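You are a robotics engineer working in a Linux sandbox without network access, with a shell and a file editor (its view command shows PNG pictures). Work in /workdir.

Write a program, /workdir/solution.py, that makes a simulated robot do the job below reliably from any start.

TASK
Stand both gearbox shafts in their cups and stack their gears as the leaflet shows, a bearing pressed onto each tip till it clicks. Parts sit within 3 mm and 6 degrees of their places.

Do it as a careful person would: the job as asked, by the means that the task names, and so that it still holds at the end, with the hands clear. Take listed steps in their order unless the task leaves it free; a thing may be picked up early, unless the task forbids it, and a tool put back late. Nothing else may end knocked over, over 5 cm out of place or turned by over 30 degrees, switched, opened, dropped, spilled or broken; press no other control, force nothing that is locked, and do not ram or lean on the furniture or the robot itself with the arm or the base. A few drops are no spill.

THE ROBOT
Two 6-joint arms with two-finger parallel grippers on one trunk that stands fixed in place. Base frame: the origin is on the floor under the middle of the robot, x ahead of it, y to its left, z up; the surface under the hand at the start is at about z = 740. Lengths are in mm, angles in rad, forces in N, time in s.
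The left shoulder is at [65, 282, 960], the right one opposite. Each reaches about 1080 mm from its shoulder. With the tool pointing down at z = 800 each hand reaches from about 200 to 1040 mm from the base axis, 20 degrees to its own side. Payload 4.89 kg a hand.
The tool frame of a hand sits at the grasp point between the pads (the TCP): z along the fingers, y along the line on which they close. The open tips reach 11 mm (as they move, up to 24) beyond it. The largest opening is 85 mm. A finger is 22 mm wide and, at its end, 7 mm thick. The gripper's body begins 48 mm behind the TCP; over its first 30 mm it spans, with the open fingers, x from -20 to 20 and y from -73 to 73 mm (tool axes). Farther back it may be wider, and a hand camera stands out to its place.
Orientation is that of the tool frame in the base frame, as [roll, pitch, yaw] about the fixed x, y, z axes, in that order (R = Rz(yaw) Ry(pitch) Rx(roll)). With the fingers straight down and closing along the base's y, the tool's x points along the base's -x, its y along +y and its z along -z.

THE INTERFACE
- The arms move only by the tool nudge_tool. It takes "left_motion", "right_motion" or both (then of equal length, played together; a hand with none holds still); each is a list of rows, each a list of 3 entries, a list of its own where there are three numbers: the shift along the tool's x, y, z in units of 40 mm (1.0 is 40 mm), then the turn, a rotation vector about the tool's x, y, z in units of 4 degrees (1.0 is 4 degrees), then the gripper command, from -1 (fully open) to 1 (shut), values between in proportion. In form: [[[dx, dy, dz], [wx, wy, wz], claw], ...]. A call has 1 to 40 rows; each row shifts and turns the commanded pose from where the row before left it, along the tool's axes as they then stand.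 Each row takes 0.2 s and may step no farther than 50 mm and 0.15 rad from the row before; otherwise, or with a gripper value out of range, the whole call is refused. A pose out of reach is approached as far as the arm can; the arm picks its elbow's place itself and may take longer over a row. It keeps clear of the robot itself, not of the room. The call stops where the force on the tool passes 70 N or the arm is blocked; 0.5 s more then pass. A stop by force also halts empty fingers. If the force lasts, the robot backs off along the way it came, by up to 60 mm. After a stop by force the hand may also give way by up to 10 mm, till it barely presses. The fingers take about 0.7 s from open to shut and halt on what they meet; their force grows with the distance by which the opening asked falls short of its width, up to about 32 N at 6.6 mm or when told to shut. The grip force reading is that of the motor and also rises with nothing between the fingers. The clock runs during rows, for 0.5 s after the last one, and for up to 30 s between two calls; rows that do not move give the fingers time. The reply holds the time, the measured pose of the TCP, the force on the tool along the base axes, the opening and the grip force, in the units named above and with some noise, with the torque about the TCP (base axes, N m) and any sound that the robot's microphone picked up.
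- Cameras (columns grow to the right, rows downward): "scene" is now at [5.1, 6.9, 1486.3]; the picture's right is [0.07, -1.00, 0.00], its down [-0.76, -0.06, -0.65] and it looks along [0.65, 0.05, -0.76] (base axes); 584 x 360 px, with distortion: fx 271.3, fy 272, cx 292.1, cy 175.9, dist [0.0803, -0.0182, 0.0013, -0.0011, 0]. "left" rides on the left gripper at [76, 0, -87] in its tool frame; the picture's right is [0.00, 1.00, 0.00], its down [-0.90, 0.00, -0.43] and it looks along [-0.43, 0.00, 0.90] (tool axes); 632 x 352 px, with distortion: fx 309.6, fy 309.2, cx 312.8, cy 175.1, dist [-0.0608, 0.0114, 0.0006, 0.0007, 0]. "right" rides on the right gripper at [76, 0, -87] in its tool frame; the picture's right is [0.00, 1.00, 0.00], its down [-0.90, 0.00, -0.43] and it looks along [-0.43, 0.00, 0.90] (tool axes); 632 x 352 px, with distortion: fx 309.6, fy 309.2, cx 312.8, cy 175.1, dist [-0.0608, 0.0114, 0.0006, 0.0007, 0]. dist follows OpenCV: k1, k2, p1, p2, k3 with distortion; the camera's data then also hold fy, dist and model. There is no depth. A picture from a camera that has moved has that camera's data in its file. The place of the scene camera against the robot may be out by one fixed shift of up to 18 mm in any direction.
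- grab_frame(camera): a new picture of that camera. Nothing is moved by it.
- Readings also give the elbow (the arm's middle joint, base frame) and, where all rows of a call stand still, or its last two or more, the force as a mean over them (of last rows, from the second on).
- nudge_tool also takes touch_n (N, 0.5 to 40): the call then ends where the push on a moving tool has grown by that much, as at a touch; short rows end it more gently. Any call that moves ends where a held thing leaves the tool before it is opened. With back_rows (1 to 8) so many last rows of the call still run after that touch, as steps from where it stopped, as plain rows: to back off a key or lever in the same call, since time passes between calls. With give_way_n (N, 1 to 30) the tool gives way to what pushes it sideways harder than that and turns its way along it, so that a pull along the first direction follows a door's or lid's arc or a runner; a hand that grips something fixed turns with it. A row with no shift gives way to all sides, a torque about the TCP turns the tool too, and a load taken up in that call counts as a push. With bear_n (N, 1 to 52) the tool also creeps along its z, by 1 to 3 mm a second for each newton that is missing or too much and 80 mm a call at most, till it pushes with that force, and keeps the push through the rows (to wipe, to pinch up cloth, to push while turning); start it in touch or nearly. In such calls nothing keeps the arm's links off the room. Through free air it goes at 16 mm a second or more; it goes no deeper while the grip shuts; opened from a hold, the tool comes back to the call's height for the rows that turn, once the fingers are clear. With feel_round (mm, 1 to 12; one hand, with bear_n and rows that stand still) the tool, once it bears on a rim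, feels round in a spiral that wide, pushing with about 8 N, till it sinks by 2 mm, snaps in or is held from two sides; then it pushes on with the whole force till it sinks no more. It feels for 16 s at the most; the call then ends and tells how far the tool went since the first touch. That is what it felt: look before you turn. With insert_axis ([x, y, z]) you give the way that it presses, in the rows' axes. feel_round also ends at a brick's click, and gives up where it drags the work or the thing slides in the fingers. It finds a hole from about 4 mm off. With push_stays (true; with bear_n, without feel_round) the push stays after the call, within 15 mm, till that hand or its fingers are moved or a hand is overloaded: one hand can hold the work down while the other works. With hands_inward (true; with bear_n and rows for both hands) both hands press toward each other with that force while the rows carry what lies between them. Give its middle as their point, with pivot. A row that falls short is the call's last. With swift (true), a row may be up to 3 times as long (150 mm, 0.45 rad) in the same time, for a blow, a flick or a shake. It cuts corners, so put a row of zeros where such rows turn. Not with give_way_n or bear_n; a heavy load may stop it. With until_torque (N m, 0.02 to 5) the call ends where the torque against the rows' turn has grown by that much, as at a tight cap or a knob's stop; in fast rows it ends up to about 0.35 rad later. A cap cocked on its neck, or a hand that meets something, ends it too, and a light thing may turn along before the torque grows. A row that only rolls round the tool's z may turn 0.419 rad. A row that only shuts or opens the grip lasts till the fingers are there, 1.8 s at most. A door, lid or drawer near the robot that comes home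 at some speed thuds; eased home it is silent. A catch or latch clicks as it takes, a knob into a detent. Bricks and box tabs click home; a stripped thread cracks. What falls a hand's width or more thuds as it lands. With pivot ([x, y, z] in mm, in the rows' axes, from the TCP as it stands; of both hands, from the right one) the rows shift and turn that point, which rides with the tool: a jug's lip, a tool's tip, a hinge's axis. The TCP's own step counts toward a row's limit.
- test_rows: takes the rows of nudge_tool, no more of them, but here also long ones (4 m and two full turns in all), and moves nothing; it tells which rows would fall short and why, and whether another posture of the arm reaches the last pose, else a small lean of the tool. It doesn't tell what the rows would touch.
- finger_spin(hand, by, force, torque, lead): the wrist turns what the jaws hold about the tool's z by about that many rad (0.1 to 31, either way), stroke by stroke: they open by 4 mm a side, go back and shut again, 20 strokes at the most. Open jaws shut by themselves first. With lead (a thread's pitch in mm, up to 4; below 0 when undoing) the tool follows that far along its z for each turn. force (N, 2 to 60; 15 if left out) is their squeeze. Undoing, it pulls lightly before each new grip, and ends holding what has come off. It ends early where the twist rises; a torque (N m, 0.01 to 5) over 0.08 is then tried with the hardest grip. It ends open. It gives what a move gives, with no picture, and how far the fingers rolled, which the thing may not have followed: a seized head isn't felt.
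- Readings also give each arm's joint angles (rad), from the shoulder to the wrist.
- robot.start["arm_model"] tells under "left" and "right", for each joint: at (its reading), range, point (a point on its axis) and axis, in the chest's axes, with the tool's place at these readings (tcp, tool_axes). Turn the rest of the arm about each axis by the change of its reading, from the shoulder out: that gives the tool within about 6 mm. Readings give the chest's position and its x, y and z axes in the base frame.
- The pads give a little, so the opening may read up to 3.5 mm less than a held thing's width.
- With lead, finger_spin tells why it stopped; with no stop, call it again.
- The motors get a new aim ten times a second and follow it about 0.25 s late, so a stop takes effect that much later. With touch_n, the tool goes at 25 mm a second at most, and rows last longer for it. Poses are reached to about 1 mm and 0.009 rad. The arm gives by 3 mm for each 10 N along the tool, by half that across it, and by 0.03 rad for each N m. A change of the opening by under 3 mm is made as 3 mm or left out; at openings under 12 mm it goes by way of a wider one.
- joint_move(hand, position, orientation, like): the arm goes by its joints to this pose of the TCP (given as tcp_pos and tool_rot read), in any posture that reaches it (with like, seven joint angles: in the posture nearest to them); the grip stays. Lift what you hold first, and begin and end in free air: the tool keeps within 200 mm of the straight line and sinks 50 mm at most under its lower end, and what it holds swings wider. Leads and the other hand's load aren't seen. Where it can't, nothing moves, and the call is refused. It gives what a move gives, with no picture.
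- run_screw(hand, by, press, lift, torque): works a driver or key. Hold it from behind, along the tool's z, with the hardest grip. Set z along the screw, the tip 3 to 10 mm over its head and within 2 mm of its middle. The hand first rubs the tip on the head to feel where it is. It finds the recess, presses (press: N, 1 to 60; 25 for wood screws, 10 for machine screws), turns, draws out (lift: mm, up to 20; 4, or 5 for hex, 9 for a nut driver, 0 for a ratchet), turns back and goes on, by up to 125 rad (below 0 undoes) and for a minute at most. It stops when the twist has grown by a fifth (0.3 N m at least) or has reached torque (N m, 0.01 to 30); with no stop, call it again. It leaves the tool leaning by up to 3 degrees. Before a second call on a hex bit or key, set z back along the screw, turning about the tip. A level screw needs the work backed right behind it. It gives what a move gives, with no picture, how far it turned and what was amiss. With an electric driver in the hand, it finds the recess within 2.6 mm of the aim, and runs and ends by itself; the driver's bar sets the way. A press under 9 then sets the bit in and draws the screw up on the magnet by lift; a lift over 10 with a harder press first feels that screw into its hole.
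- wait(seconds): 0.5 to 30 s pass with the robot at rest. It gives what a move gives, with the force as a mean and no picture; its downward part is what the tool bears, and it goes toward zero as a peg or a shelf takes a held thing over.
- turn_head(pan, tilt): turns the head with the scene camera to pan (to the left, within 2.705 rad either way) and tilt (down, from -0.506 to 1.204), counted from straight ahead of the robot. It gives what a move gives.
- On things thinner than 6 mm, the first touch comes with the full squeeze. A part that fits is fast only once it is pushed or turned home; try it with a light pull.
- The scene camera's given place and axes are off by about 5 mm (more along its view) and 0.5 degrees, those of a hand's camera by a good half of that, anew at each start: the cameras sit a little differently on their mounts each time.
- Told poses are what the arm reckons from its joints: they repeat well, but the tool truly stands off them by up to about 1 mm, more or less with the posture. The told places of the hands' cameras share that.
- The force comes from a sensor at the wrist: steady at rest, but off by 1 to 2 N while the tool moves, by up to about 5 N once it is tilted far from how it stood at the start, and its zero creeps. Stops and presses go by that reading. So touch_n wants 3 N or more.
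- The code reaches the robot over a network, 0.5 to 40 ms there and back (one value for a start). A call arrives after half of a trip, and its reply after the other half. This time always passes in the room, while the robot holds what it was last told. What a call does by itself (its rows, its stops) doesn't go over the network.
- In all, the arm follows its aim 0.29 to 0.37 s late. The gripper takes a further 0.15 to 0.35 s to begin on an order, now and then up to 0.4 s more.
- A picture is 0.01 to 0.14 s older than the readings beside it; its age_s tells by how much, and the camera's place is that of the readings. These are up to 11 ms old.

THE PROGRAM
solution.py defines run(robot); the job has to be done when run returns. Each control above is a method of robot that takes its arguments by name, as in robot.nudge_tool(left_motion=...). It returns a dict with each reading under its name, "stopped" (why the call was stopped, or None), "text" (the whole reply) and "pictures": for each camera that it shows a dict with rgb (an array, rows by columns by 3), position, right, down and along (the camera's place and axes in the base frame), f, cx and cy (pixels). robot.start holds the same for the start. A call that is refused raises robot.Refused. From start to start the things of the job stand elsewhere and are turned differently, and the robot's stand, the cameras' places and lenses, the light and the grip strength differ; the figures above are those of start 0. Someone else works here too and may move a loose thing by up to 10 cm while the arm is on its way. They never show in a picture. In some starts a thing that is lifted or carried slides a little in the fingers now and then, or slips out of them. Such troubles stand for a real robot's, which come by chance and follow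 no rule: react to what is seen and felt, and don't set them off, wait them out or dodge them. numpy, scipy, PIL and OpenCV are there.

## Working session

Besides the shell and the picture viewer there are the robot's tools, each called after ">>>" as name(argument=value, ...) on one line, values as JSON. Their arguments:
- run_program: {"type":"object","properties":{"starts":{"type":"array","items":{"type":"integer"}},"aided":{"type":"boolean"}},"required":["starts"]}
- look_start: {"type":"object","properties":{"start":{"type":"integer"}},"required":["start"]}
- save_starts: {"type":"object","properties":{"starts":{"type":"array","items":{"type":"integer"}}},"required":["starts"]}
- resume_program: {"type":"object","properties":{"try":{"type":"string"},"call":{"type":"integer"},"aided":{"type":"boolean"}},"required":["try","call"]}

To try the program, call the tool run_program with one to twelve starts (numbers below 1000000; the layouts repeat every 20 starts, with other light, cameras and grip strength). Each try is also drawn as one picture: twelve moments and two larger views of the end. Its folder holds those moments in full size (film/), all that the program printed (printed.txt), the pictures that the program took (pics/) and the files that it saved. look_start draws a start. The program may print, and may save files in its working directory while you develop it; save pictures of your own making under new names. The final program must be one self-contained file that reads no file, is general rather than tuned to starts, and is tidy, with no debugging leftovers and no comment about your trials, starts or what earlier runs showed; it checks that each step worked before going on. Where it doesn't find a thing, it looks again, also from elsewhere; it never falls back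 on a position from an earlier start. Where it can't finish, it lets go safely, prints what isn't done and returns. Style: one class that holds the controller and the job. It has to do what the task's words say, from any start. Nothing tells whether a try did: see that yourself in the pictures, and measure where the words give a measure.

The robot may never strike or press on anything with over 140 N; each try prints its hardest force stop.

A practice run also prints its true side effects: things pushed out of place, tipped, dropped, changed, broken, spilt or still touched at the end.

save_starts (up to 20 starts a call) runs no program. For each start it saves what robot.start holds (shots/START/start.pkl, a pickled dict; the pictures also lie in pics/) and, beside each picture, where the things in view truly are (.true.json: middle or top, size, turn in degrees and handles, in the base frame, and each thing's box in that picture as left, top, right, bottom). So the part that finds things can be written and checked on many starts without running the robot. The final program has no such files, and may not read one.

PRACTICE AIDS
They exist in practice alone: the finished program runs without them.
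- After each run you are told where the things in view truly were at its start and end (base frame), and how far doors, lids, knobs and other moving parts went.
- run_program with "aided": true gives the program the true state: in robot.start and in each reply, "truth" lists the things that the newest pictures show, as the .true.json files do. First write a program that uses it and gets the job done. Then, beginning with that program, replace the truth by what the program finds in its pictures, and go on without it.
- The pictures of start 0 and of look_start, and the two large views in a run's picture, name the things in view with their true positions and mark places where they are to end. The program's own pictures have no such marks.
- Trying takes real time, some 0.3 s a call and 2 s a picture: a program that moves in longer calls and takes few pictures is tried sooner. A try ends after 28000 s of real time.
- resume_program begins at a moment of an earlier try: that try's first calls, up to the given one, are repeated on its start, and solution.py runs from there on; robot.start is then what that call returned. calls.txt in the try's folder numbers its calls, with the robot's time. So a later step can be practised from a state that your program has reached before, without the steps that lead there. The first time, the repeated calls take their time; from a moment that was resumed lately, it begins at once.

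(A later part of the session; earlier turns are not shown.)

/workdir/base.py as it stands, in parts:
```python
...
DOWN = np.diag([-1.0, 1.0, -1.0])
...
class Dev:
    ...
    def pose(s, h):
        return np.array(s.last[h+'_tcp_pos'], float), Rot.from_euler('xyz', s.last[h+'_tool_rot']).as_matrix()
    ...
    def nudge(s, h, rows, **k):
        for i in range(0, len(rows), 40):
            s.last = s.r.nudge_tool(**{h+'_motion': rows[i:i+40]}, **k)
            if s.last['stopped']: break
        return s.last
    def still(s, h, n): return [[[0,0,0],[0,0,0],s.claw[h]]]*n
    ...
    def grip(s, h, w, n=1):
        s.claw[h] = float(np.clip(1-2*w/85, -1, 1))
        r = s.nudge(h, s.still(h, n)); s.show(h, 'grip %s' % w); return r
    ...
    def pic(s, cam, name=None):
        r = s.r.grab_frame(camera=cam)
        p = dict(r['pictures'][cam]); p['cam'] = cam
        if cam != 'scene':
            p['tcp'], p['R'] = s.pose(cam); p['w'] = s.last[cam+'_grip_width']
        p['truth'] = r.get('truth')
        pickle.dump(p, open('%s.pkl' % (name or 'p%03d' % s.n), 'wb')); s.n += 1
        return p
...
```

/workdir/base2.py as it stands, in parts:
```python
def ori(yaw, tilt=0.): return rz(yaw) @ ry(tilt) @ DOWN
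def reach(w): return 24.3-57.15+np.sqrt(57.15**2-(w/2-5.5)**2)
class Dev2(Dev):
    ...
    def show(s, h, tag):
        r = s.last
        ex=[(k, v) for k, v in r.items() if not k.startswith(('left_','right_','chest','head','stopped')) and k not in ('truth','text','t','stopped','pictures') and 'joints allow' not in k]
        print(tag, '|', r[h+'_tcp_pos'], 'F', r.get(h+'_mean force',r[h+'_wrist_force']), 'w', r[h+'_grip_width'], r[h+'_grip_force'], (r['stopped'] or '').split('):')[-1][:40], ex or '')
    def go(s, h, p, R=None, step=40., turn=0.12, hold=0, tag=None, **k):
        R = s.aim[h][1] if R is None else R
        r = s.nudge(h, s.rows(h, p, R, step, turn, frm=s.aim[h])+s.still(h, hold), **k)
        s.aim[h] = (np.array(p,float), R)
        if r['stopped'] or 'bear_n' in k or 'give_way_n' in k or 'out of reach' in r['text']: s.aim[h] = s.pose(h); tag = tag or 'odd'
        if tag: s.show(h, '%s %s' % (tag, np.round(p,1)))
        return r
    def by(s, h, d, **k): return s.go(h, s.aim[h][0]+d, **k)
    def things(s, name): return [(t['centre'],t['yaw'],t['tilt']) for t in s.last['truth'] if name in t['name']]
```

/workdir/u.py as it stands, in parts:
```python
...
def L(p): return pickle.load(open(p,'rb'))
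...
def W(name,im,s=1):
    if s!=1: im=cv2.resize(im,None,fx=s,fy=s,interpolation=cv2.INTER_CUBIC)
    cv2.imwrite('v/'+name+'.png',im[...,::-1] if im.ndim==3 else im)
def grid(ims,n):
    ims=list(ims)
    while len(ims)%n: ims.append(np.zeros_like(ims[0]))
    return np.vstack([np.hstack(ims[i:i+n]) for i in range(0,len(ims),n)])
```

```bash
cd /workdir
tail -26 runs/008_start0/calls.txt | tr '\n' ';'
python3 - <<'E'
s=open('base2.py').read()
s=s.replace("""        s.aim[h] = (np.array(p,float), R)
        if r['stopped'] or""","""        p0=s.aim[h][0]; s.aim[h] = (np.array(p,float), R)
        if r['stopped'] and "row's line" in r['stopped'] and np.linalg.norm(p-p0)>.1:
            u=(p-p0)/np.linalg.norm(p-p0); s.aim[h]=(p0+u*((s.pose(h)[0]-p0)@u),R)
        elif r['stopped'] or""")
open('base2.py','w').write(s)
E
cat > e7.py <<'E'
def run(robot):
    d = Dev2(robot); h='left'
    cup=np.array([635,85,793.]); off=24.9
    def rel(): 
        g=[t for t in d.things('necked') if t[0][2]>790][0]; s=d.things('pinion')[0]
        return '%d(s%d t%d)'%((g[1]-s[1]+30)%60-30,s[1],g[2])
    for a in range(0,66,3):
        d.go(h,[635,85,881-13+off]); d.go(h,[635,85,881-13+off],ori(a))
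        r=d.go(h,[635,85,881-26+off],step=1.5,touch_n=4,hold=2)
        print(a,rel(),'depth %.1f'%(881-d.pose(h)[0][2]+off),d.pose(h)[0][:2],d.last[h+'_wrist_force'])
    d.go(h,[635,85,881-13+off]); d.go(h,[635,85,881-13+off],ori(30+(d.things('pinion')[0][1]%360-180)))
    r=d.go(h,[635,85,881-40+off],step=1.5,touch_n=4,hold=2,tag='in')
    for a in (35,40,50,45,40,35,30,20):
        d.go(h,d.aim[h][0],ori(a),turn=.04,hold=2); print(a,rel(),d.last[h+'_torque'])
E
cat base.py base2.py e7.py > solution.py
```

```text
146 205.9 s nudge_tool;147 208.4 s nudge_tool;148 210.6 s nudge_tool;149 210.6 s grab_frame;150 213.7 s nudge_tool;151 215.0 s nudge_tool;152 215.8 s nudge_tool;153 216.8 s nudge_tool;154 218.2 s nudge_tool;155 219.4 s nudge_tool;156 220.2 s nudge_tool;157 221.3 s nudge_tool;158 222.9 s nudge_tool;159 224.2 s nudge_tool;160 225.0 s nudge_tool;161 226.0 s nudge_tool;162 227.6 s nudge_tool;163 228.8 s nudge_tool;164 229.7 s nudge_tool;165 230.7 s nudge_tool;166 235.9 s nudge_tool;167 237.1 s nudge_tool;168 237.2 s grab_frame;169 238.4 s nudge_tool;170 239.8 s nudge_tool;171 239.8 s grab_frame;
```

>>> resume_program(try="008_start0", call=148, aided=true)

```text
start 0: the program ran to its end; ended at 312 s after 77 calls; force stops 0; side effects: gear is still touched; picture: runs/009_start0/film.png
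truly, at the start (base frame, mm): pinion shaft middle [764.0, 112.0, 762.0], turned 160.0 degrees; flanged shaft middle [766.0, -52.0, 763.0], turned 147.0 degrees; thrust washer middle [545.0, 170.0, 764.0], turned -90.0 degrees; drilled gear middle [586.0, 180.0, 755.0], turned -34.0 degrees; thrust washer middle [545.0, 230.0, 764.0], turned -90.0 degrees; necked gear middle [620.0, 270.0, 759.0], turned -90.0 degrees; shaft collar middle [477.0, 453.0, 744.0], turned 173.0 degrees; small gear middle [620.0, 345.0, 755.0], turned -90.0 degrees; thrust washer middle [545.0, 290.0, 764.0], turned -90.0 degrees; gear bush middle [496.0, -240.0, 751.0], turned -105.0 degrees; large drilled gear middle [620.0, -140.0, 755.0], turned -90.0 degrees; thrust washer middle [545.0, -110.0, 764.0], turned -90.0 degrees; necked gear middle [620.0, -225.0, 759.0], turned -90.0 degrees; shaft collar middle [584.0, -374.0, 744.0], turned -95.0 degrees; plain gear middle [681.0, -299.0, 755.0], turned 124.0 degrees; large plain gear middle [763.0, -226.0, 755.0], turned -104.0 degrees
truly, at the end (base frame, mm): pinion shaft middle [635.0, 85.0, 822.0], turned 175.0 degrees; flanged shaft middle [635.0, -25.0, 822.0], turned 0.0 degrees; thrust washer middle [545.0, 170.0, 764.0], turned -90.0 degrees; drilled gear middle [635.0, 85.0, 814.0], turned -32.0 degrees; thrust washer middle [635.0, 85.0, 821.0], turned -15.0 degrees; necked gear middle [635.0, 85.0, 851.0], turned -70.0 degrees; shaft collar middle [477.0, 453.0, 744.0], turned 173.0 degrees; small gear middle [620.0, 345.0, 755.0], turned -90.0 degrees; thrust washer middle [635.0, 85.0, 807.0], turned -87.0 degrees; gear bush middle [496.0, -240.0, 750.0], turned -105.0 degrees; large drilled gear middle [620.0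, -140.0, 755.0], turned -90.0 degrees; thrust washer middle [545.0, -110.0, 764.0], turned -90.0 degrees; necked gear middle [620.0, -225.0, 759.0], turned -90.0 degrees; shaft collar middle [584.0, -374.0, 744.0], turned -95.0 degrees; plain gear middle [681.0, -299.0, 755.0], turned 124.0 degrees; large plain gear middle [763.0, -226.0, 755.0], turned -104.0 degrees
0 -30(s-180 t0) depth 17.2 [634.7  84.7] [0.6, 0.0, 0.5]
3 -27(s-180 t0) depth 16.9 [634.8  84.7] [0.4, 0.7, 0.9]
6 -24(s-180 t0) depth 16.7 [634.8  84.5] [0.5, 0.3, 0.2]
9 -21(s-180 t0) depth 17.7 [635.   84.9] [0.4, 0.5, 0.6]
12 -18(s180 t0) depth 18.4 [635.2  84.9] [0.4, 0.4, 0.9]
15 -15(s180 t0) depth 18.9 [635.   84.7] [0.6, 0.6, 0.3]
18 -12(s180 t0) depth 19.7 [635.1  84.9] [0.6, 0.1, 0.6]
21 -8(s179 t0) depth 20.3 [635.1  85. ] [1.0, 0.4, 0.6]
24 -5(s179 t0) depth 21.5 [635.   84.8] [0.5, -0.4, -0.7]
27 -2(s179 t0) depth 24.7 [634.6  84.8] [0.4, 0.3, -0.4]
30 1(s179 t0) depth 24.6 [634.8  84.8] [-0.2, 0.4, -0.6]
33 4(s179 t0) depth 24.0 [635.2  84.6] [0.3, 0.3, -0.9]
36 7(s179 t0) depth 20.4 [635.2  84.7] [0.5, 0.0, 1.2]
39 10(s179 t0) depth 19.9 [635.1  84.8] [-0.4, 0.3, 0.7]
42 13(s179 t0) depth 19.4 [635.3  84.7] [-0.2, 0.2, 0.7]
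45 16(s179 t0) depth 18.6 [634.9  85. ] [-0.7, 0.5, 0.5]
48 19(s179 t0) depth 18.2 [635.1  84.9] [-0.3, 0.6, 0.9]
51 22(s179 t0) depth 17.7 [635.  85.] [0.5, 0.4, 0.4]
54 25(s179 t0) depth 17.3 [635.2  84.9] [-0.3, 0.5, 0.3]
57 28(s179 t0) depth 16.9 [635.3  84.8] [0.0, 0.2, 1.1]
60 -29(s179 t0) depth 16.7 [635.6  84.7] [0.2, 0.5, 0.7]
63 -26(s179 t0) depth 16.7 [635.5  84.7] [0.3, 0.4, 0.9]
in [635.   85.  865.9] | [635.2, 84.5, 865.6] F [0.39, 0.15, -0.64] w 38.4 31.7  
35 5(s-180 t0) [0.03, 0.09, 0.0]
40 5(s-175 t0) [0.0, 0.1, -0.01]
50 5(s-165 t0) [-0.02, 0.03, -0.01]
45 0(s-165 t0) [-0.06, 0.04, 0.0]
40 -5(s-165 t0) [-0.05, 0.0, 0.02]
35 -5(s-170 t0) [-0.06, -0.01, 0.03]
30 -5(s-175 t0) [-0.06, -0.02, 0.02]
20 -5(s175 t0) [0.01, 0.02, 0.02]
```

```bash
cd /workdir
python3 - <<'E'
import json,numpy as np
for s in range(20):
    T=json.load(open(f'shots/{s}/pics/000_scene.true.json'))['things']
    o=np.array(T[0]['centre'])-[129,82,0]
    out=[]
    for t in T[2:]:
        if 'washer' in t['name']: continue
        c=np.array(t['centre'])-o
        g=min((np.hypot(*(np.array(u['centre'])-t['centre'])[:2])-u['size'][0]/2-t['size'][0]/2,u['name']) for u in T[2:] if u is not t)
        if t['tilt'] or g[0]<9 or 'collar' in t['name'] or 'bush' in t['name'] or abs(c[1])>335 or c[0]>140: out.append('%s(%d,%d)%s%s'%(t['name'].replace('shaft ','').replace('gear','').strip(),c[0],c[1],' T%d'%t['tilt'] if t['tilt'] else '',' gap%.0f'%g[0] if g[0]<9 else ''))
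    print(s,o[:2].astype(int),T[0]['yaw'],(np.array(T[1]['centre'])-o)[:2],'; '.join(out))
E
cat > e8.py <<'E'
def run(robot):
    d = Dev2(robot)
    def up(name): return [t for t in d.things(name) if t[0][2]>790 and abs(t[0][1]-cup[1])<30]
    def put(name,c,D,H,tipz,seat,yaw=0,tilt=0,keyed=False,press=False,err=(0,0,0)):
        c=np.array(c,float); R=ori(yaw,tilt)
        d.claw[h]=1-2*(D+9)/85
        off=np.array([0,0,tipz+reach(D)])
        p=c-R@(off-[0,0,H/2])
        d.go(h,np.r_[p[:2],930],R); d.go(h,p-20*R[:,2]); d.go(h,p,touch_n=5,hold=2)
        d.grip(h,0); d.pic(h)
        d.go(h,np.r_[p[:2],930]); d.go(h,cup+[0,0,110]+off+err,DOWN)
        d.go(h,cup+[0,0,92]+off+err,hold=2); print(name,up(name)); d.pic(h)
        z=max(seat+off[2],881-45)
        for k in range(12):
            r=d.go(h,np.r_[cup[:2],z]+err,step=2,touch_n=4,hold=2)
            print('  depth %.1f'%(881-d.pose(h)[0][2]+off[2]), bool(r['stopped']),end='')
            if not r['stopped'] or d.pose(h)[0][2]<z+1.5 or (k>1 and not keyed): break
            if keyed: d.by(h,[0,0,3]); d.go(h,d.aim[h][0],ori(7*(k+1)))
        print()
        if press:
            for f in (8,12,16,20,25,30):
                d.by(h,[0,0,-15],step=1.5,touch_n=f); d.show(h,' f%d depth %.1f'%(f,881-d.pose(h)[0][2]+off[2]))
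        d.pic(h)
        d.claw[h]=1-2*(D+9)/85; d.nudge(h,d.still(h,1)); d.go(h,np.r_[cup[:2],930],hold=1); print('  end',up(name)); d.pic(h)
    h='left'; cup=np.array([635,85,793.])
    put('collar',[477,453,744],24,8,1.5,843,err=(1.2,0,0))
    put('small',[620,345,755],32,12,2,851,keyed=True)
    put('washer',[545,170,764],28,2,-2,865,err=(0,1.2,0))
    put('bearing',[676,216,754],32,10,2,865,press=True)
    d.go(h,[500,400,1000],DOWN)
    h='right'; cup=np.array([635,-25,793.])
    put('bush',[496,-240,750.5],22,12,2,796,tilt=-31)
    put('large drilled',[620,-140,755],61,12,5,796,yaw=60)
    put('washer',[545,-110,764],28,2,-2,810)
    put('necked',[620,-225,759],42,20,2,810,keyed=True)
    put('collar',[584,-374,744],24,8,1.5,830,yaw=90)
    put('plain gear',[681,-299,755],47,12,2,838,keyed=True,yaw=70)
    put('large plain',[763,-226,755],52,12,2,850,keyed=True,yaw=45)
    put('washer',[545,-170,764],28,2,-2,864)
E
cat base.py base2.py e8.py > solution.py
```

```text
0 [635  30] 160.0 [131. -82.] drilled(-49,150) gap6; collar(-158,423); bush(-139,-270) T31; collar(-51,-404)
1 [735 -20] 160.0 [131. -82.] collar(-241,160); bush(-218,-324); large drilled(148,-305); collar(-106,-68); plain(12,-347)
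2 [635 -20] 160.0 [131. -82.] collar(-126,351); bush(-205,27); collar(-206,-202)
3 [735  80] 160.0 [131. -82.] collar(-61,360); bush(-121,-205); collar(-236,-250)
4 [635 -20] 160.0 [131. -82.] collar(-184,153); bush(-116,-143) gap1; collar(-100,36); plain(-11,-349); large plain(148,-192)
5 [635 -20] 160.0 [131. -82.] collar(-193,92); bush(-244,-53); collar(-168,-22)
6 [ 585 -120] 160.0 [131. -82.] drilled(-136,120) T20; collar(-172,197); bush(-207,-160); necked(135,-346); collar(-204,-68); plain(145,-231)
7 [585 -20] 160.0 [131. -82.] collar(-128,425); bush(-72,-282); collar(-230,-313); large plain(141,-238)
8 [635  30] 159.0 [131. -82.] drilled(-57,139) gap-3; collar(-48,427); bush(-142,-382); large drilled(147,-230); collar(-96,13); large plain(149,-314)
9 [685  80] 160.0 [131. -82.] drilled(-97,101) gap4; collar(-211,204); small(-14,342); bush(-170,-131); collar(-222,-16)
10 [685  30] 160.0 [131. -82.] collar(-101,290) gap6; bush(-94,-272); collar(-135,-46) T38
11 [685 -70] 160.0 [131. -82.] collar(-175,132); small(-17,360); bush(-140,-335) T29; necked(145,-319); collar(-199,-89)
12 [ 585 -120] 160.0 [131. -82.] drilled(-118,107) gap7; collar(-201,291); bush(-27,-219); collar(-137,-297) T32
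13 [585  80] 160.0 [131. -82.] collar(-209,262); bush(-110,-164) gap6; collar(-169,-216); plain(143,-238)
14 [635  30] 160.0 [131. -82.] collar(-114,304); bush(-265,-104); collar(-34,-311)
15 [585 -70] 160.0 [131. -82.] collar(-106,417); small(7,354); bush(-180,-255); necked(143,-304); collar(-128,-65)
16 [ 635 -120] 160.0 [131. -82.] collar(-134,193) T45; bush(-116,-90); necked(149,-299); collar(-101,-226)
17 [687  30] 20.0 [129. -82.] collar(-164,396); small(-6,357); bush(-221,-253); collar(-120,-110)
18 [ 685 -120] 160.0 [131. -81.] collar(-87,236) gap-2; bush(-224,-275); collar(-166,-117)
19 [635  30] 160.0 [131. -82.] collar(-181,227); bush(-95,-359); collar(-188,-212); large plain(118,-336)
```

>>> resume_program(try="008_start0", call=171, aided=true)

```text
start 0: the program ran to its end; ended at 615 s after 287 calls; force stops 0; side effects: none; picture: runs/010_start0/film.png
truly, at the start (base frame, mm): pinion shaft middle [764.0, 112.0, 762.0], turned 160.0 degrees; flanged shaft middle [766.0, -52.0, 763.0], turned 147.0 degrees; thrust washer middle [545.0, 170.0, 764.0], turned -90.0 degrees; drilled gear middle [586.0, 180.0, 755.0], turned -34.0 degrees; thrust washer middle [545.0, 230.0, 764.0], turned -90.0 degrees; necked gear middle [620.0, 270.0, 759.0], turned -90.0 degrees; shaft collar middle [477.0, 453.0, 744.0], turned 173.0 degrees; small gear middle [620.0, 345.0, 755.0], turned -90.0 degrees; thrust washer middle [545.0, 290.0, 764.0], turned -90.0 degrees; gear bush middle [496.0, -240.0, 751.0], turned -105.0 degrees; large drilled gear middle [620.0, -140.0, 755.0], turned -90.0 degrees; thrust washer middle [545.0, -110.0, 764.0], turned -90.0 degrees; necked gear middle [620.0, -225.0, 759.0], turned -90.0 degrees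; shaft collar middle [584.0, -374.0, 744.0], turned -95.0 degrees; plain gear middle [681.0, -299.0, 755.0], turned 124.0 degrees; large plain gear middle [763.0, -226.0, 755.0], turned -104.0 degrees
truly, at the end (base frame, mm): pinion shaft middle [635.0, 85.0, 822.0], turned 179.0 degrees; flanged shaft middle [635.0, -25.0, 822.0], turned -1.0 degrees; thrust washer middle [635.0, 85.0, 863.0], turned -90.0 degrees; drilled gear middle [635.0, 85.0, 814.0], turned -36.0 degrees; necked gear middle [635.0, 85.0, 832.0], turned -57.0 degrees; shaft collar middle [635.0, 84.0, 846.0], turned 172.0 degrees; small gear middle [635.0, 85.0, 856.0], turned 1.0 degrees; large drilled gear middle [635.0, -25.0, 802.0], turned -151.0 degrees; thrust washer middle [635.0, -25.0, 809.0], turned -90.0 degrees; necked gear middle [635.0, -25.0, 820.0], turned -62.0 degrees; plain gear middle [635.0, -25.0, 844.0], turned 122.0 degrees; large plain gear middle [635.0, -25.0, 856.0], turned -63.0 degrees; thrust washer middle [635.0, -25.0, 863.0], turned -90.0 degrees; shaft bearing middle [635.0, 85.0, 871.0], turned 97.0 degrees; shaft bearing middle [757.0, -297.0, 754.0], turned -115.0 degrees; gear stand middle [635.0, 30.0, 771.0], turned -90.0 degrees
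 the force on the tool changed by as muc 
 f12 depth 15.9 | [634.9, 84.7, 890.4] F [0.4, 0.4, 1.6] w 31.6 31.6  the force on the tool changed by as muc 
 f16 depth 16.0 | [635.1, 84.7, 890.3] F [-0.1, 0.5, 2.3] w 31.6 32.4  the force on the tool changed by as muc 
 f20 depth 21.7 | [635.4, 85.0, 884.6] F [0.3, 0.2, 2.4] w 31.6 32.0  the force on the tool changed by as muc 
 f25 depth 21.8 | [635.2, 84.8, 884.5] F [0.5, 0.3, 2.3] w 31.6 31.4  the force on the tool changed by as muc 
 f30 depth 22.0 | [635.5, 84.8, 884.3] F [0.3, 0.8, 3.0] w 31.6 31.5  the force on the tool changed by as muc 
  end []
grip 0 | [485.9, -240.8, 767.5] F [-1.11, -0.19, 0.32] w 22.4 31.7  
bush [([635.0, -25.0, 890.0], -106.0, 0)]
  depth 72.5 False
  end [([635.0, -25.0, 802.0], -106.0, 0)]
grip 0 | [620.2, -140.5, 771.2] F [0.06, 0.03, 0.77] w 60.4 31.3  
large drilled [([635.0, -25.0, 891.0], -150.0, 0)]
  depth 71.6 False
  end [([635.0, -25.0, 802.0], -150.0, 0)]
grip 0 | [545.2, -110.4, 781.6] F [-0.33, -0.06, 0.91] w 28.0 31.7  
washer [([635.0, -25.0, 886.0], -90.0, 0)]
  depth 69.6 False
  end [([635.0, -26.0, 809.0], -89.0, 0)]
grip 0 | [620.5, -225.3, 771.7] F [-1.31, -0.39, 4.94] w 42.0 31.5  
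necked [([635.0, -25.0, 896.0], -90.0, 0)]
  depth 18.3 True  depth 18.3 True  depth 20.1 True  depth 21.3 True  depth 70.2 False
  end [([635.0, -25.0, 820.0], -62.0, 0)]
grip 0 | [584.1, -374.3, 764.5] F [-0.71, -0.23, 2.56] w 24.0 31.7  
collar [([635.0, -26.0, 889.0], 175.0, 0)]
  depth 51.9 True
  end [([635.0, -25.0, 834.0], 174.0, 0)]
grip 0 | [680.5, -299.7, 772.8] F [-0.56, -0.21, 0.99] w 46.8 31.6  
plain gear [([636.0, -25.0, 891.0], 54.0, 0)]
  depth 15.9 True  depth 16.5 True  depth 16.4 True  depth 16.7 True  depth 16.3 True  depth 16.7 True  depth 16.4 True  depth 17.6 True  depth 19.4 True  depth 16.6 True  depth 42.4 False
  end [([635.0, -25.0, 844.0], 123.0, 0)]
grip 0 | [762.3, -226.8, 771.9] F [-0.36, -0.42, 2.23] w 52.0 31.0  
large plain [([636.0, -25.0, 890.0], -149.0, 0)]
  depth 16.7 True  depth 16.3 True  depth 16.3 True  depth 16.0 True  depth 16.2 True  depth 16.3 True  depth 16.5 True  depth 16.4 True  depth 16.8 True  depth 16.7 True  depth 16.9 True  depth 16.9 True
  end [([635.0, -25.0, 856.0], -63.0, 0)]
grip 0 | [544.9, -169.3, 785.0] F [-0.17, -0.48, 0.84] w 28.0 31.5  
washer [([635.0, -25.0, 809.0], -90.0, 0), ([636.0, -24.0, 886.0], -90.0, 2)]
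  depth 16.5 False
  end [([635.0, -25.0, 809.0], -90.0, 0), ([635.0, -25.0, 863.0], -90.0, 0)]
```

```bash
cd /workdir && head -19 runs/010_start0/printed.txt | cut -c1-250; grep -n -i "click\|sound\|heard" runs/010_start0/*.txt | head; python3 -c "
from u import *
W('a',grid([L(f'runs/010_start0/p{i:03d}.pkl')['rgb'][120:330,206:426] for i in (0,1,2,3,5,6,7,9,10,11,13,14,15,16,17,19,21,23,25,29,33,37,41,45)],6),1.2)
"; grep -n grab runs/010_start0/calls.txt | awk '{print $1}' | cut -d: -f1 | tail -48 | tr '\n' ' '
```

```text
grip 0 | [478.3, 453.6, 765.1] F [0.11, -0.06, 0.71] w 23.6 31.9  
collar [([635.0, 85.0, 890.0], 173.0, 0)]
  depth 37.1 False
  end [([635.0, 85.0, 846.0], 172.0, 0)]
grip 0 | [621.3, 343.9, 774.2] F [0.55, 0.08, 0.3] w 31.6 31.6  
small [([633.0, 85.0, 892.0], -90.0, 0)]
  depth 16.7 True  depth 16.9 True  depth 16.3 True  depth 16.2 True  depth 16.4 True  depth 16.2 True  depth 16.5 True  depth 16.4 True  depth 16.5 True  depth 16.2 True  depth 16.4 True  depth 16.4 True
  end [([635.0, 85.0, 856.0], 1.0, 0)]
grip 0 | [544.7, 169.8, 784.9] F [0.32, -0.13, 0.55] w 28.0 31.8  
washer [([635.0, 86.0, 886.0], -90.0, 2), ([635.0, 85.0, 821.0], -19.0, 0)]
  depth 15.7 False
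  end [([635.0, 85.0, 863.0], -90.0, 0), ([635.0, 85.0, 821.0], -19.0, 0)]
grip 0 | [675.9, 215.6, 773.6] F [0.38, 0.15, 0.25] w 31.6 31.7  
bearing []
  depth 15.8 False
 f8 depth 15.9 | [634.8, 84.7, 890.4] F [0.0, 0.3, 1.9] w 31.6 31.8  the force on the tool changed by as muc 
 f12 depth 15.9 | [634.9, 84.7, 890.4] F [0.4, 0.4, 1.6] w 31.6 31.6  the force on the tool changed by as muc 
 f16 depth 16.0 | [635.1, 84.7, 890.3] F [-0.1, 0.5, 2.3] w 31.6 32.4  the force on the tool changed by as muc 
 f20 depth 21.7 | [635.4, 85.0, 884.6] F [0.3, 0.2, 2.4] w 31.6 32.0  the force on the tool changed by as muc 
176 180 182 185 190 194 231 234 239 243 245 248 253 257 265 268 274 278 280 283 288 292 294 297 302 306 308 311 316 320 334 337 342 346 348 351 356 360 392 395 400 404 441 444 449 453 455 458 
```

View /workdir/v/a.png

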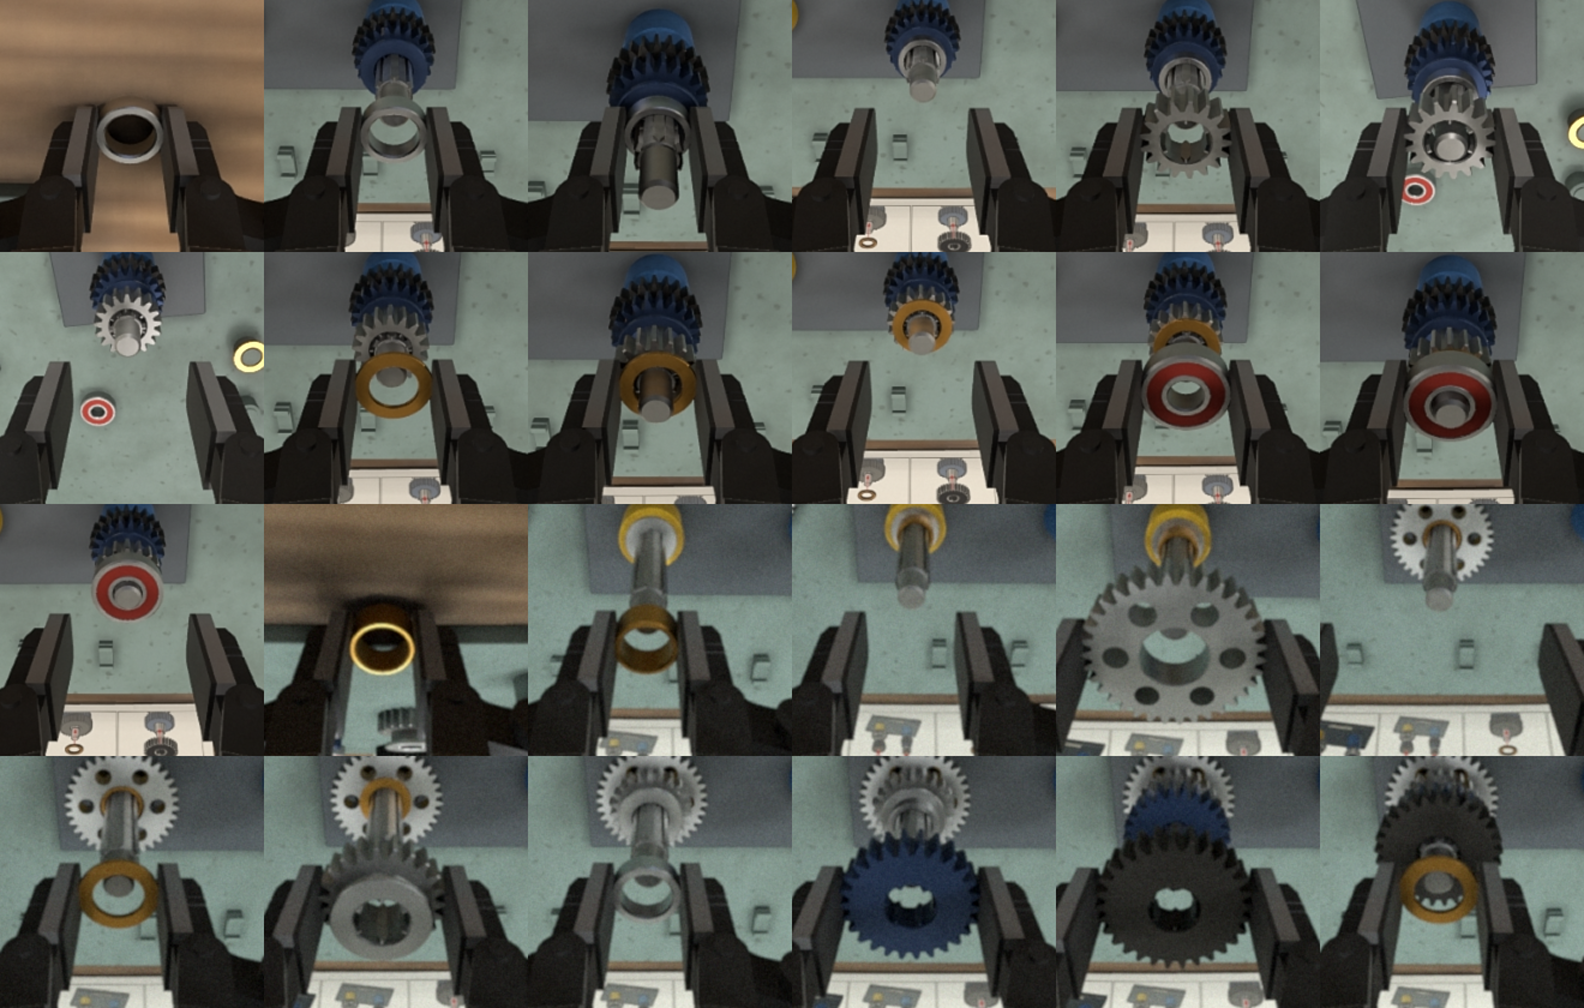

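```bash
cd /workdir
cat > e9.py <<'E'
def run(robot):
    d = Dev2(robot); h='left'
    z0=881+25.3
    d.go(h,[635,85,z0+1])
    for k in range(21):
        r=d.by(h,[0,0,-1],hold=2)
        print('%.1f'%(z0-d.pose(h)[0][2]),r[h+'_mean force'],[l for l in r['text'].split('\n') if not l.startswith(('left','right','chest','head','t:'))])
    for k in range(8):
        r=d.by(h,[0,0,1.5],hold=2)
        print('%.1f'%(z0-d.pose(h)[0][2]),r[h+'_mean force'],[l for l in r['text'].split('\n') if not l.startswith(('left','right','chest','head','t:'))])
E
cat base.py base2.py e9.py > solution.py
```

```text
(no output)
```

>>> resume_program(try="010_start0", call=257, aided=true)

```text
start 0: the program ran to its end; ended at 379 s after 30 calls; force stops 0; side effects: gear bearing is still touched; picture: runs/011_start0/film.png
truly, at the start (base frame, mm): pinion shaft middle [764.0, 112.0, 762.0], turned 160.0 degrees; flanged shaft middle [766.0, -52.0, 763.0], turned 147.0 degrees; thrust washer middle [545.0, 170.0, 764.0], turned -90.0 degrees; drilled gear middle [586.0, 180.0, 755.0], turned -34.0 degrees; thrust washer middle [545.0, 230.0, 764.0], turned -90.0 degrees; necked gear middle [620.0, 270.0, 759.0], turned -90.0 degrees; shaft collar middle [477.0, 453.0, 744.0], turned 173.0 degrees; small gear middle [620.0, 345.0, 755.0], turned -90.0 degrees; thrust washer middle [545.0, 290.0, 764.0], turned -90.0 degrees; gear bush middle [496.0, -240.0, 751.0], turned -105.0 degrees; large drilled gear middle [620.0, -140.0, 755.0], turned -90.0 degrees; thrust washer middle [545.0, -110.0, 764.0], turned -90.0 degrees; necked gear middle [620.0, -225.0, 759.0], turned -90.0 degrees; shaft collar middle [584.0, -374.0, 744.0], turned -95.0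 degrees; plain gear middle [681.0, -299.0, 755.0], turned 124.0 degrees; large plain gear middle [763.0, -226.0, 755.0], turned -104.0 degrees
truly, at the end (base frame, mm): pinion shaft middle [635.0, 85.0, 822.0], turned 179.0 degrees; flanged shaft middle [635.0, -25.0, 822.0], turned 0.0 degrees; thrust washer middle [635.0, 85.0, 863.0], turned -90.0 degrees; drilled gear middle [635.0, 85.0, 814.0], turned -36.0 degrees; necked gear middle [635.0, 85.0, 832.0], turned -57.0 degrees; shaft collar middle [635.0, 85.0, 846.0], turned 172.0 degrees; small gear middle [635.0, 85.0, 856.0], turned 1.0 degrees; gear bush middle [496.0, -240.0, 750.0], turned -105.0 degrees; large drilled gear middle [620.0, -140.0, 755.0], turned -90.0 degrees; thrust washer middle [545.0, -110.0, 764.0], turned -90.0 degrees; necked gear middle [620.0, -225.0, 759.0], turned -90.0 degrees; shaft collar middle [584.0, -374.0, 744.0], turned -95.0 degrees; plain gear middle [681.0, -299.0, 755.0], turned 124.0 degrees; large plain gear middle [763.0, -226.0, 755.0], turned -104.0 degrees; thrust washer middle [545.0, -170.0, 764.0], turned -90.0 degrees; shaft bearing middle [635.0, 85.0, 879.0], turned 95.0 degrees
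0.2 [0.16, 0.21, 0.04] []
1.2 [0.13, 0.26, 0.07] []
1.2 [0.09, 0.32, 0.05] []
2.3 [0.08, 0.05, 0.07] []
2.9 [0.63, -0.58, 1.46] []
5.1 [0.31, -0.27, 0.23] []
5.0 [0.25, -0.18, 0.1] []
6.2 [0.33, -0.14, 0.19] []
7.2 [0.01, -0.05, 0.19] []
8.7 [0.2, 0.12, 0.31] []
9.7 [0.3, 0.19, 0.14] []
10.8 [0.46, 0.04, 0.1] []
11.9 [0.47, 0.09, 0.1] []
13.1 [0.62, 0.07, 0.19] []
14.2 [0.66, 0.06, 0.21] []
14.1 [0.58, 0.12, 0.23] []
15.0 [0.53, 0.13, -0.03] []
15.5 [0.54, 0.3, 1.62] []
15.8 [0.09, 0.56, 4.87] []
15.8 [-0.25, 0.77, 7.02] []
15.8 [-0.58, 0.96, 8.97] []
15.8 [0.33, -1.12, 5.32] []
15.7 [0.48, 0.1, 2.99] []
15.7 [0.65, 0.29, 0.7] []
13.7 [0.52, 0.42, 0.24] []
12.1 [0.43, 0.39, 0.11] []
10.5 [0.53, 0.35, -0.23] []
9.6 [0.58, 0.38, -0.45] []
7.9 [0.31, 0.2, -0.39] []
```

```bash
cd /workdir && cat > e9.py <<'E'
def run(robot):
    d = Dev2(robot); h='left'
    z0=881+25.3
    d.go(h,[635,85,z0-15],step=1.5)
    def sh(r): print('%.1f'%(z0-d.pose(h)[0][2]),r[h+'_mean force'],r[h+'_grip_width'],[l for l in r['text'].split('\n') if not l.startswith(('left','right','chest','head ','t:'))])
    for k in range(18): sh(d.by(h,[0,0,-1],hold=2))
    for k in range(8): sh(d.by(h,[0,0,2],hold=2))
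E
cat base.py base2.py e9.py > solution.py
```

```text
(no output)
```

>>> resume_program(try="010_start0", call=257, aided=true)

```text
start 0: the program ran to its end; ended at 377 s after 27 calls; force stops 0; side effects: gear bearing is still touched; picture: runs/012_start0/film.png
truly, at the start (base frame, mm): pinion shaft middle [764.0, 112.0, 762.0], turned 160.0 degrees; flanged shaft middle [766.0, -52.0, 763.0], turned 147.0 degrees; thrust washer middle [545.0, 170.0, 764.0], turned -90.0 degrees; drilled gear middle [586.0, 180.0, 755.0], turned -34.0 degrees; thrust washer middle [545.0, 230.0, 764.0], turned -90.0 degrees; necked gear middle [620.0, 270.0, 759.0], turned -90.0 degrees; shaft collar middle [477.0, 453.0, 744.0], turned 173.0 degrees; small gear middle [620.0, 345.0, 755.0], turned -90.0 degrees; thrust washer middle [545.0, 290.0, 764.0], turned -90.0 degrees; gear bush middle [496.0, -240.0, 751.0], turned -105.0 degrees; large drilled gear middle [620.0, -140.0, 755.0], turned -90.0 degrees; thrust washer middle [545.0, -110.0, 764.0], turned -90.0 degrees; necked gear middle [620.0, -225.0, 759.0], turned -90.0 degrees; shaft collar middle [584.0, -374.0, 744.0], turned -95.0 degrees; plain gear middle [681.0, -299.0, 755.0], turned 124.0 degrees; large plain gear middle [763.0, -226.0, 755.0], turned -104.0 degrees
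truly, at the end (base frame, mm): pinion shaft middle [635.0, 85.0, 822.0], turned 179.0 degrees; flanged shaft middle [635.0, -25.0, 822.0], turned 0.0 degrees; thrust washer middle [635.0, 85.0, 863.0], turned -90.0 degrees; drilled gear middle [635.0, 84.0, 814.0], turned -36.0 degrees; necked gear middle [635.0, 85.0, 832.0], turned -58.0 degrees; shaft collar middle [635.0, 85.0, 846.0], turned 172.0 degrees; small gear middle [635.0, 85.0, 856.0], turned 0.0 degrees; gear bush middle [496.0, -240.0, 750.0], turned -105.0 degrees; large drilled gear middle [620.0, -140.0, 755.0], turned -90.0 degrees; thrust washer middle [545.0, -110.0, 764.0], turned -90.0 degrees; necked gear middle [620.0, -225.0, 759.0], turned -90.0 degrees; shaft collar middle [584.0, -374.0, 744.0], turned -95.0 degrees; plain gear middle [681.0, -299.0, 755.0], turned 124.0 degrees; large plain gear middle [763.0, -226.0, 755.0], turned -104.0 degrees; thrust washer middle [545.0, -170.0, 764.0], turned -90.0 degrees; shaft bearing middle [635.0, 85.0, 875.0], turned 97.0 degrees
15.7 [0.35, 0.58, 1.66] 31.6 []
15.7 [0.3, 0.63, 3.0] 31.6 []
15.8 [-0.1, 0.86, 5.18] 31.6 []
15.8 [-0.51, 1.12, 7.29] 31.6 []
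15.8 [-1.0, 1.28, 9.42] 31.6 []
15.9 [-1.39, 1.43, 11.56] 31.6 []
15.9 [-1.84, 1.6, 13.69] 31.6 []
15.9 [-0.12, 1.92, 15.31] 31.6 []
16.0 [-2.1, 1.8, 17.63] 31.6 []
16.7 [-0.92, 2.5, 18.47] 31.6 []
17.2 [-0.48, 2.32, 18.58] 31.6 []
19.4 [-0.27, 2.13, 18.14] 31.6 []
19.9 [-0.06, 1.96, 16.93] 31.6 []
20.2 [-0.5, 2.2, 18.44] 31.6 []
21.8 [-0.73, 2.29, 18.89] 31.6 []
21.9 [-1.06, 2.43, 19.47] 31.6 []
22.0 [-1.45, 2.53, 21.42] 31.6 []
22.1 [-1.98, 2.81, 23.59] 31.6 []
22.1 [-1.33, 2.5, 19.78] 31.6 []
22.1 [-0.37, 1.83, 15.66] 31.6 []
22.0 [0.7, 1.57, 11.43] 31.6 []
22.0 [1.53, 0.98, 7.36] 31.6 []
21.9 [1.85, 0.68, 4.96] 31.6 []
21.8 [0.74, -0.46, 0.95] 31.6 []
19.7 [0.42, -0.14, -0.41] 31.6 []
17.1 [0.88, 0.01, -0.32] 31.6 []
```

```bash
cd /workdir && cat > e9.py <<'E'
def run(robot):
    d = Dev2(robot); h='left'
    z0=881+25.3
    d.go(h,[635,85,z0-15],step=1.5)
    def sh(r): print('%.1f'%(d.pose(h)[0][2]-24.2),r[h+'_mean force'],r[h+'_grip_width'],[l for l in r['text'].split('\n') if not l.startswith(('left','right','chest','head ','t:'))],[k for k in r if k not in k0])
    k0=list(d.last)+['left_mean force','right_mean force']
    d.grip(h,42); d.go(h,[635,85,905]); d.grip(h,16)
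    sh(d.go(h,[635,85,901],hold=2))
    for k in range(11): sh(d.by(h,[0,0,-2],hold=2))
    d.go(h,[635,85,905]); d.grip(h,42); d.go(h,[635,85,z0-15]); d.grip(h,0)
    for k in range(3): sh(d.by(h,[0,0,1.5],hold=2))
E
cat base.py base2.py e9.py > solution.py
```

```text
(no output)
```

>>> resume_program(try="010_start0", call=257, aided=true)

```text
start 0: the program ran to its end; ended at 371 s after 23 calls; force stops 0; side effects: gear bearing is still touched; picture: runs/013_start0/film.png
truly, at the start (base frame, mm): pinion shaft middle [764.0, 112.0, 762.0], turned 160.0 degrees; flanged shaft middle [766.0, -52.0, 763.0], turned 147.0 degrees; thrust washer middle [545.0, 170.0, 764.0], turned -90.0 degrees; drilled gear middle [586.0, 180.0, 755.0], turned -34.0 degrees; thrust washer middle [545.0, 230.0, 764.0], turned -90.0 degrees; necked gear middle [620.0, 270.0, 759.0], turned -90.0 degrees; shaft collar middle [477.0, 453.0, 744.0], turned 173.0 degrees; small gear middle [620.0, 345.0, 755.0], turned -90.0 degrees; thrust washer middle [545.0, 290.0, 764.0], turned -90.0 degrees; gear bush middle [496.0, -240.0, 751.0], turned -105.0 degrees; large drilled gear middle [620.0, -140.0, 755.0], turned -90.0 degrees; thrust washer middle [545.0, -110.0, 764.0], turned -90.0 degrees; necked gear middle [620.0, -225.0, 759.0], turned -90.0 degrees; shaft collar middle [584.0, -374.0, 744.0], turned -95.0 degrees; plain gear middle [681.0, -299.0, 755.0], turned 124.0 degrees; large plain gear middle [763.0, -226.0, 755.0], turned -104.0 degrees
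truly, at the end (base frame, mm): pinion shaft middle [635.0, 85.0, 825.0], turned 179.0 degrees; flanged shaft middle [635.0, -25.0, 822.0], turned 0.0 degrees; thrust washer middle [636.0, 85.0, 866.0], turned -90.0 degrees; drilled gear middle [636.0, 85.0, 817.0], turned -36.0 degrees; necked gear middle [636.0, 85.0, 835.0], turned -58.0 degrees; shaft collar middle [636.0, 85.0, 849.0], turned 172.0 degrees; small gear middle [635.0, 85.0, 859.0], turned 0.0 degrees; gear bush middle [496.0, -240.0, 750.0], turned -105.0 degrees; large drilled gear middle [620.0, -140.0, 755.0], turned -90.0 degrees; thrust washer middle [545.0, -110.0, 764.0], turned -90.0 degrees; necked gear middle [620.0, -225.0, 759.0], turned -90.0 degrees; shaft collar middle [584.0, -374.0, 744.0], turned -95.0 degrees; plain gear middle [681.0, -299.0, 755.0], turned 124.0 degrees; large plain gear middle [763.0, -226.0, 755.0], turned -104.0 degrees; thrust washer middle [545.0, -170.0, 764.0], turned -90.0 degrees; shaft bearing middle [636.0, 85.0, 873.0], turned 96.0 degrees
grip 42 | [634.5, 84.7, 891.4] F [0.38, 0.44, 0.44] w 42.0 0.0  
grip 16 | [634.6, 84.8, 904.9] F [0.41, -0.14, 0.13] w 16.0 0.0  
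876.3 [0.41, 0.42, 0.13] 16.0 [] []
875.8 [-0.16, 0.55, 3.48] 16.0 [] []
875.8 [-0.77, 1.0, 6.63] 16.0 [] []
875.7 [-1.5, 1.34, 10.8] 16.0 [] []
875.6 [-2.31, 1.66, 14.9] 16.0 [] []
875.6 [-3.02, 1.87, 19.06] 16.0 [] []
874.7 [-3.16, 2.16, 21.43] 16.0 ['heard: snap'] ['heard']
874.7 [-4.54, 2.25, 25.46] 16.4 [] []
874.7 [-5.45, 2.62, 29.63] 16.4 [] []
874.7 [-6.0, 1.28, 33.77] 16.4 [] []
874.7 [-6.96, 2.8, 37.84] 16.8 [] []
874.6 [-5.61, 1.75, 41.84] 16.4 [] []
grip 42 | [634.4, 84.9, 904.5] F [0.53, 0.41, -0.07] w 42.0 0.0  
grip 0 | [634.5, 84.9, 891.4] F [0.37, -0.19, 0.7] w 31.6 31.9  
867.2 [0.57, -0.12, -1.91] 31.6 [] []
868.8 [0.48, 0.26, -4.25] 31.6 [] []
870.0 [0.43, 0.14, -4.34] 31.6 [] []
```

```bash
cd /workdir
cat > e10.py <<'E'
def run(robot):
    d = Dev2(robot); h='left'
    def st(): 
        g=d.things('small')[0]; s=d.things('pinion')[0]
        return (g[1]-s[1]+30)%60-30, g[0], g[2], s[1]
    def grip(w):
        d.claw[h]=1-2*w/85; d.nudge(h,d.still(h,3))
    off=25.3; yaw=0
    d.go(h,[636.3,85,881-13+off],step=2)
    for want in (29,27,25,22,18,14,10,7,-27,-23,-15):
        dy=(want-st()[0]+30)%60-30
        if abs(yaw+dy)>50: dy-=60*np.sign(dy)
        yaw+=dy
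        d.go(h,d.aim[h][0],ori(yaw)); d.by(h,[0,0,-3],hold=1); a=st()
        grip(40); b=st(); print(a,'->',b,d.last.get('heard'))
        d.go(h,[635,85,b[1][2]-6+off],hold=1); grip(0); d.go(h,[635,85,881-13+off],step=4)
    for want in (25,18,10,-20):
      for ex in (0,1):
        dy=(want-st()[0]+30)%60-30
        if abs(yaw+dy)>50: dy-=60*np.sign(dy)
        yaw+=dy
        d.go(h,[635+ex,85,881-13+off],ori(yaw),hold=1); a=st()
        d.go(h,[635+ex,85,881-28+off],step=1.5,touch_n=10,hold=1); print('push',ex,a,'->',st(),bool(d.last['stopped']))
        d.go(h,[635,85,881-13+off],step=4)
E
cat base.py base2.py e10.py > solution.py
```

```text
(no output)
```

>>> resume_program(try="010_start0", call=194, aided=true)

```text
start 0: the program ran to its end; ended at 397 s after 91 calls; force stops 0; side effects: gear is still touched; picture: runs/014_start0/film.png
truly, at the start (base frame, mm): pinion shaft middle [764.0, 112.0, 762.0], turned 160.0 degrees; flanged shaft middle [766.0, -52.0, 763.0], turned 147.0 degrees; thrust washer middle [545.0, 170.0, 764.0], turned -90.0 degrees; drilled gear middle [586.0, 180.0, 755.0], turned -34.0 degrees; thrust washer middle [545.0, 230.0, 764.0], turned -90.0 degrees; necked gear middle [620.0, 270.0, 759.0], turned -90.0 degrees; shaft collar middle [477.0, 453.0, 744.0], turned 173.0 degrees; small gear middle [620.0, 345.0, 755.0], turned -90.0 degrees; thrust washer middle [545.0, 290.0, 764.0], turned -90.0 degrees; gear bush middle [496.0, -240.0, 751.0], turned -105.0 degrees; large drilled gear middle [620.0, -140.0, 755.0], turned -90.0 degrees; thrust washer middle [545.0, -110.0, 764.0], turned -90.0 degrees; necked gear middle [620.0, -225.0, 759.0], turned -90.0 degrees; shaft collar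 middle [584.0, -374.0, 744.0], turned -95.0 degrees; plain gear middle [681.0, -299.0, 755.0], turned 124.0 degrees; large plain gear middle [763.0, -226.0, 755.0], turned -104.0 degrees
truly, at the end (base frame, mm): pinion shaft middle [635.0, 85.0, 822.0], turned 180.0 degrees; flanged shaft middle [635.0, -25.0, 822.0], turned 0.0 degrees; thrust washer middle [545.0, 170.0, 764.0], turned -90.0 degrees; drilled gear middle [635.0, 85.0, 814.0], turned -36.0 degrees; necked gear middle [635.0, 85.0, 832.0], turned -57.0 degrees; shaft collar middle [635.0, 85.0, 846.0], turned 173.0 degrees; small gear middle [634.0, 85.0, 874.0], turned 160.0 degrees; gear bush middle [496.0, -240.0, 750.0], turned -105.0 degrees; large drilled gear middle [620.0, -140.0, 755.0], turned -90.0 degrees; thrust washer middle [545.0, -110.0, 764.0], turned -90.0 degrees; necked gear middle [620.0, -225.0, 759.0], turned -90.0 degrees; shaft collar middle [584.0, -374.0, 744.0], turned -95.0 degrees; plain gear middle [681.0, -299.0, 755.0], turned 124.0 degrees; large plain gear middle [763.0, -226.0, 755.0], turned -104.0 degrees; thrust washer middle [545.0, -170.0, 764.0], turned -90.0 degrees; shaft bearing middle [676.0, 216.0, 754.0], turned 95.0 degrees
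(29.0, [635.0, 85.0, 871.0], 0, 179.0) -> (29.0, [635.0, 85.0, 870.0], 0, 179.0) None
(27.0, [635.0, 85.0, 871.0], 1, 179.0) -> (27.0, [635.0, 85.0, 870.0], 0, 179.0) None
(25.0, [635.0, 85.0, 871.0], 0, 179.0) -> (-1.0, [635.0, 85.0, 856.0], 0, 179.0) None
(22.0, [635.0, 85.0, 871.0], 0, 179.0) -> (-2.0, [635.0, 85.0, 856.0], 0, 179.0) None
(18.0, [635.0, 84.0, 870.0], 0, 179.0) -> (-1.0, [635.0, 85.0, 856.0], 0, 179.0) None
(14.0, [635.0, 85.0, 871.0], 0, 179.0) -> (-2.0, [635.0, 85.0, 856.0], 0, 179.0) None
(10.0, [635.0, 85.0, 870.0], 0, 179.0) -> (0.0, [635.0, 85.0, 856.0], 0, 179.0) None
(7.0, [635.0, 85.0, 871.0], 0, 179.0) -> (-2.0, [635.0, 85.0, 856.0], 0, 179.0) None
(-27.0, [635.0, 85.0, 871.0], 0, 179.0) -> (-27.0, [635.0, 85.0, 870.0], 0, 179.0) None
(-23.0, [635.0, 85.0, 870.0], 0, 179.0) -> (2.0, [635.0, 85.0, 856.0], 0, 179.0) None
(-15.0, [635.0, 85.0, 871.0], 0, 179.0) -> (-1.0, [635.0, 85.0, 856.0], 0, 179.0) None
push 0 (25.0, [634.0, 84.0, 873.0], 0, 179.0) -> (25.0, [635.0, 84.0, 870.0], 2, 179.0) True
push 1 (25.0, [635.0, 85.0, 874.0], 2, 179.0) -> (25.0, [636.0, 85.0, 870.0], 1, 179.0) True
push 0 (18.0, [634.0, 85.0, 874.0], 1, 179.0) -> (17.0, [635.0, 85.0, 869.0], 1, 180.0) True
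push 1 (18.0, [636.0, 85.0, 873.0], 1, 180.0) -> (18.0, [636.0, 84.0, 869.0], 1, -180.0) True
push 0 (10.0, [634.0, 85.0, 873.0], 1, -180.0) -> (9.0, [635.0, 85.0, 867.0], 1, -179.0) True
push 1 (10.0, [636.0, 85.0, 873.0], 1, -179.0) -> (10.0, [636.0, 85.0, 869.0], 4, -179.0) True
push 0 (-20.0, [635.0, 85.0, 874.0], 4, -179.0) -> (-19.0, [635.0, 85.0, 869.0], 4, -180.0) True
push 1 (-20.0, [636.0, 85.0, 874.0], 4, -180.0) -> (-20.0, [635.0, 85.0, 869.0], 4, 180.0) True
```

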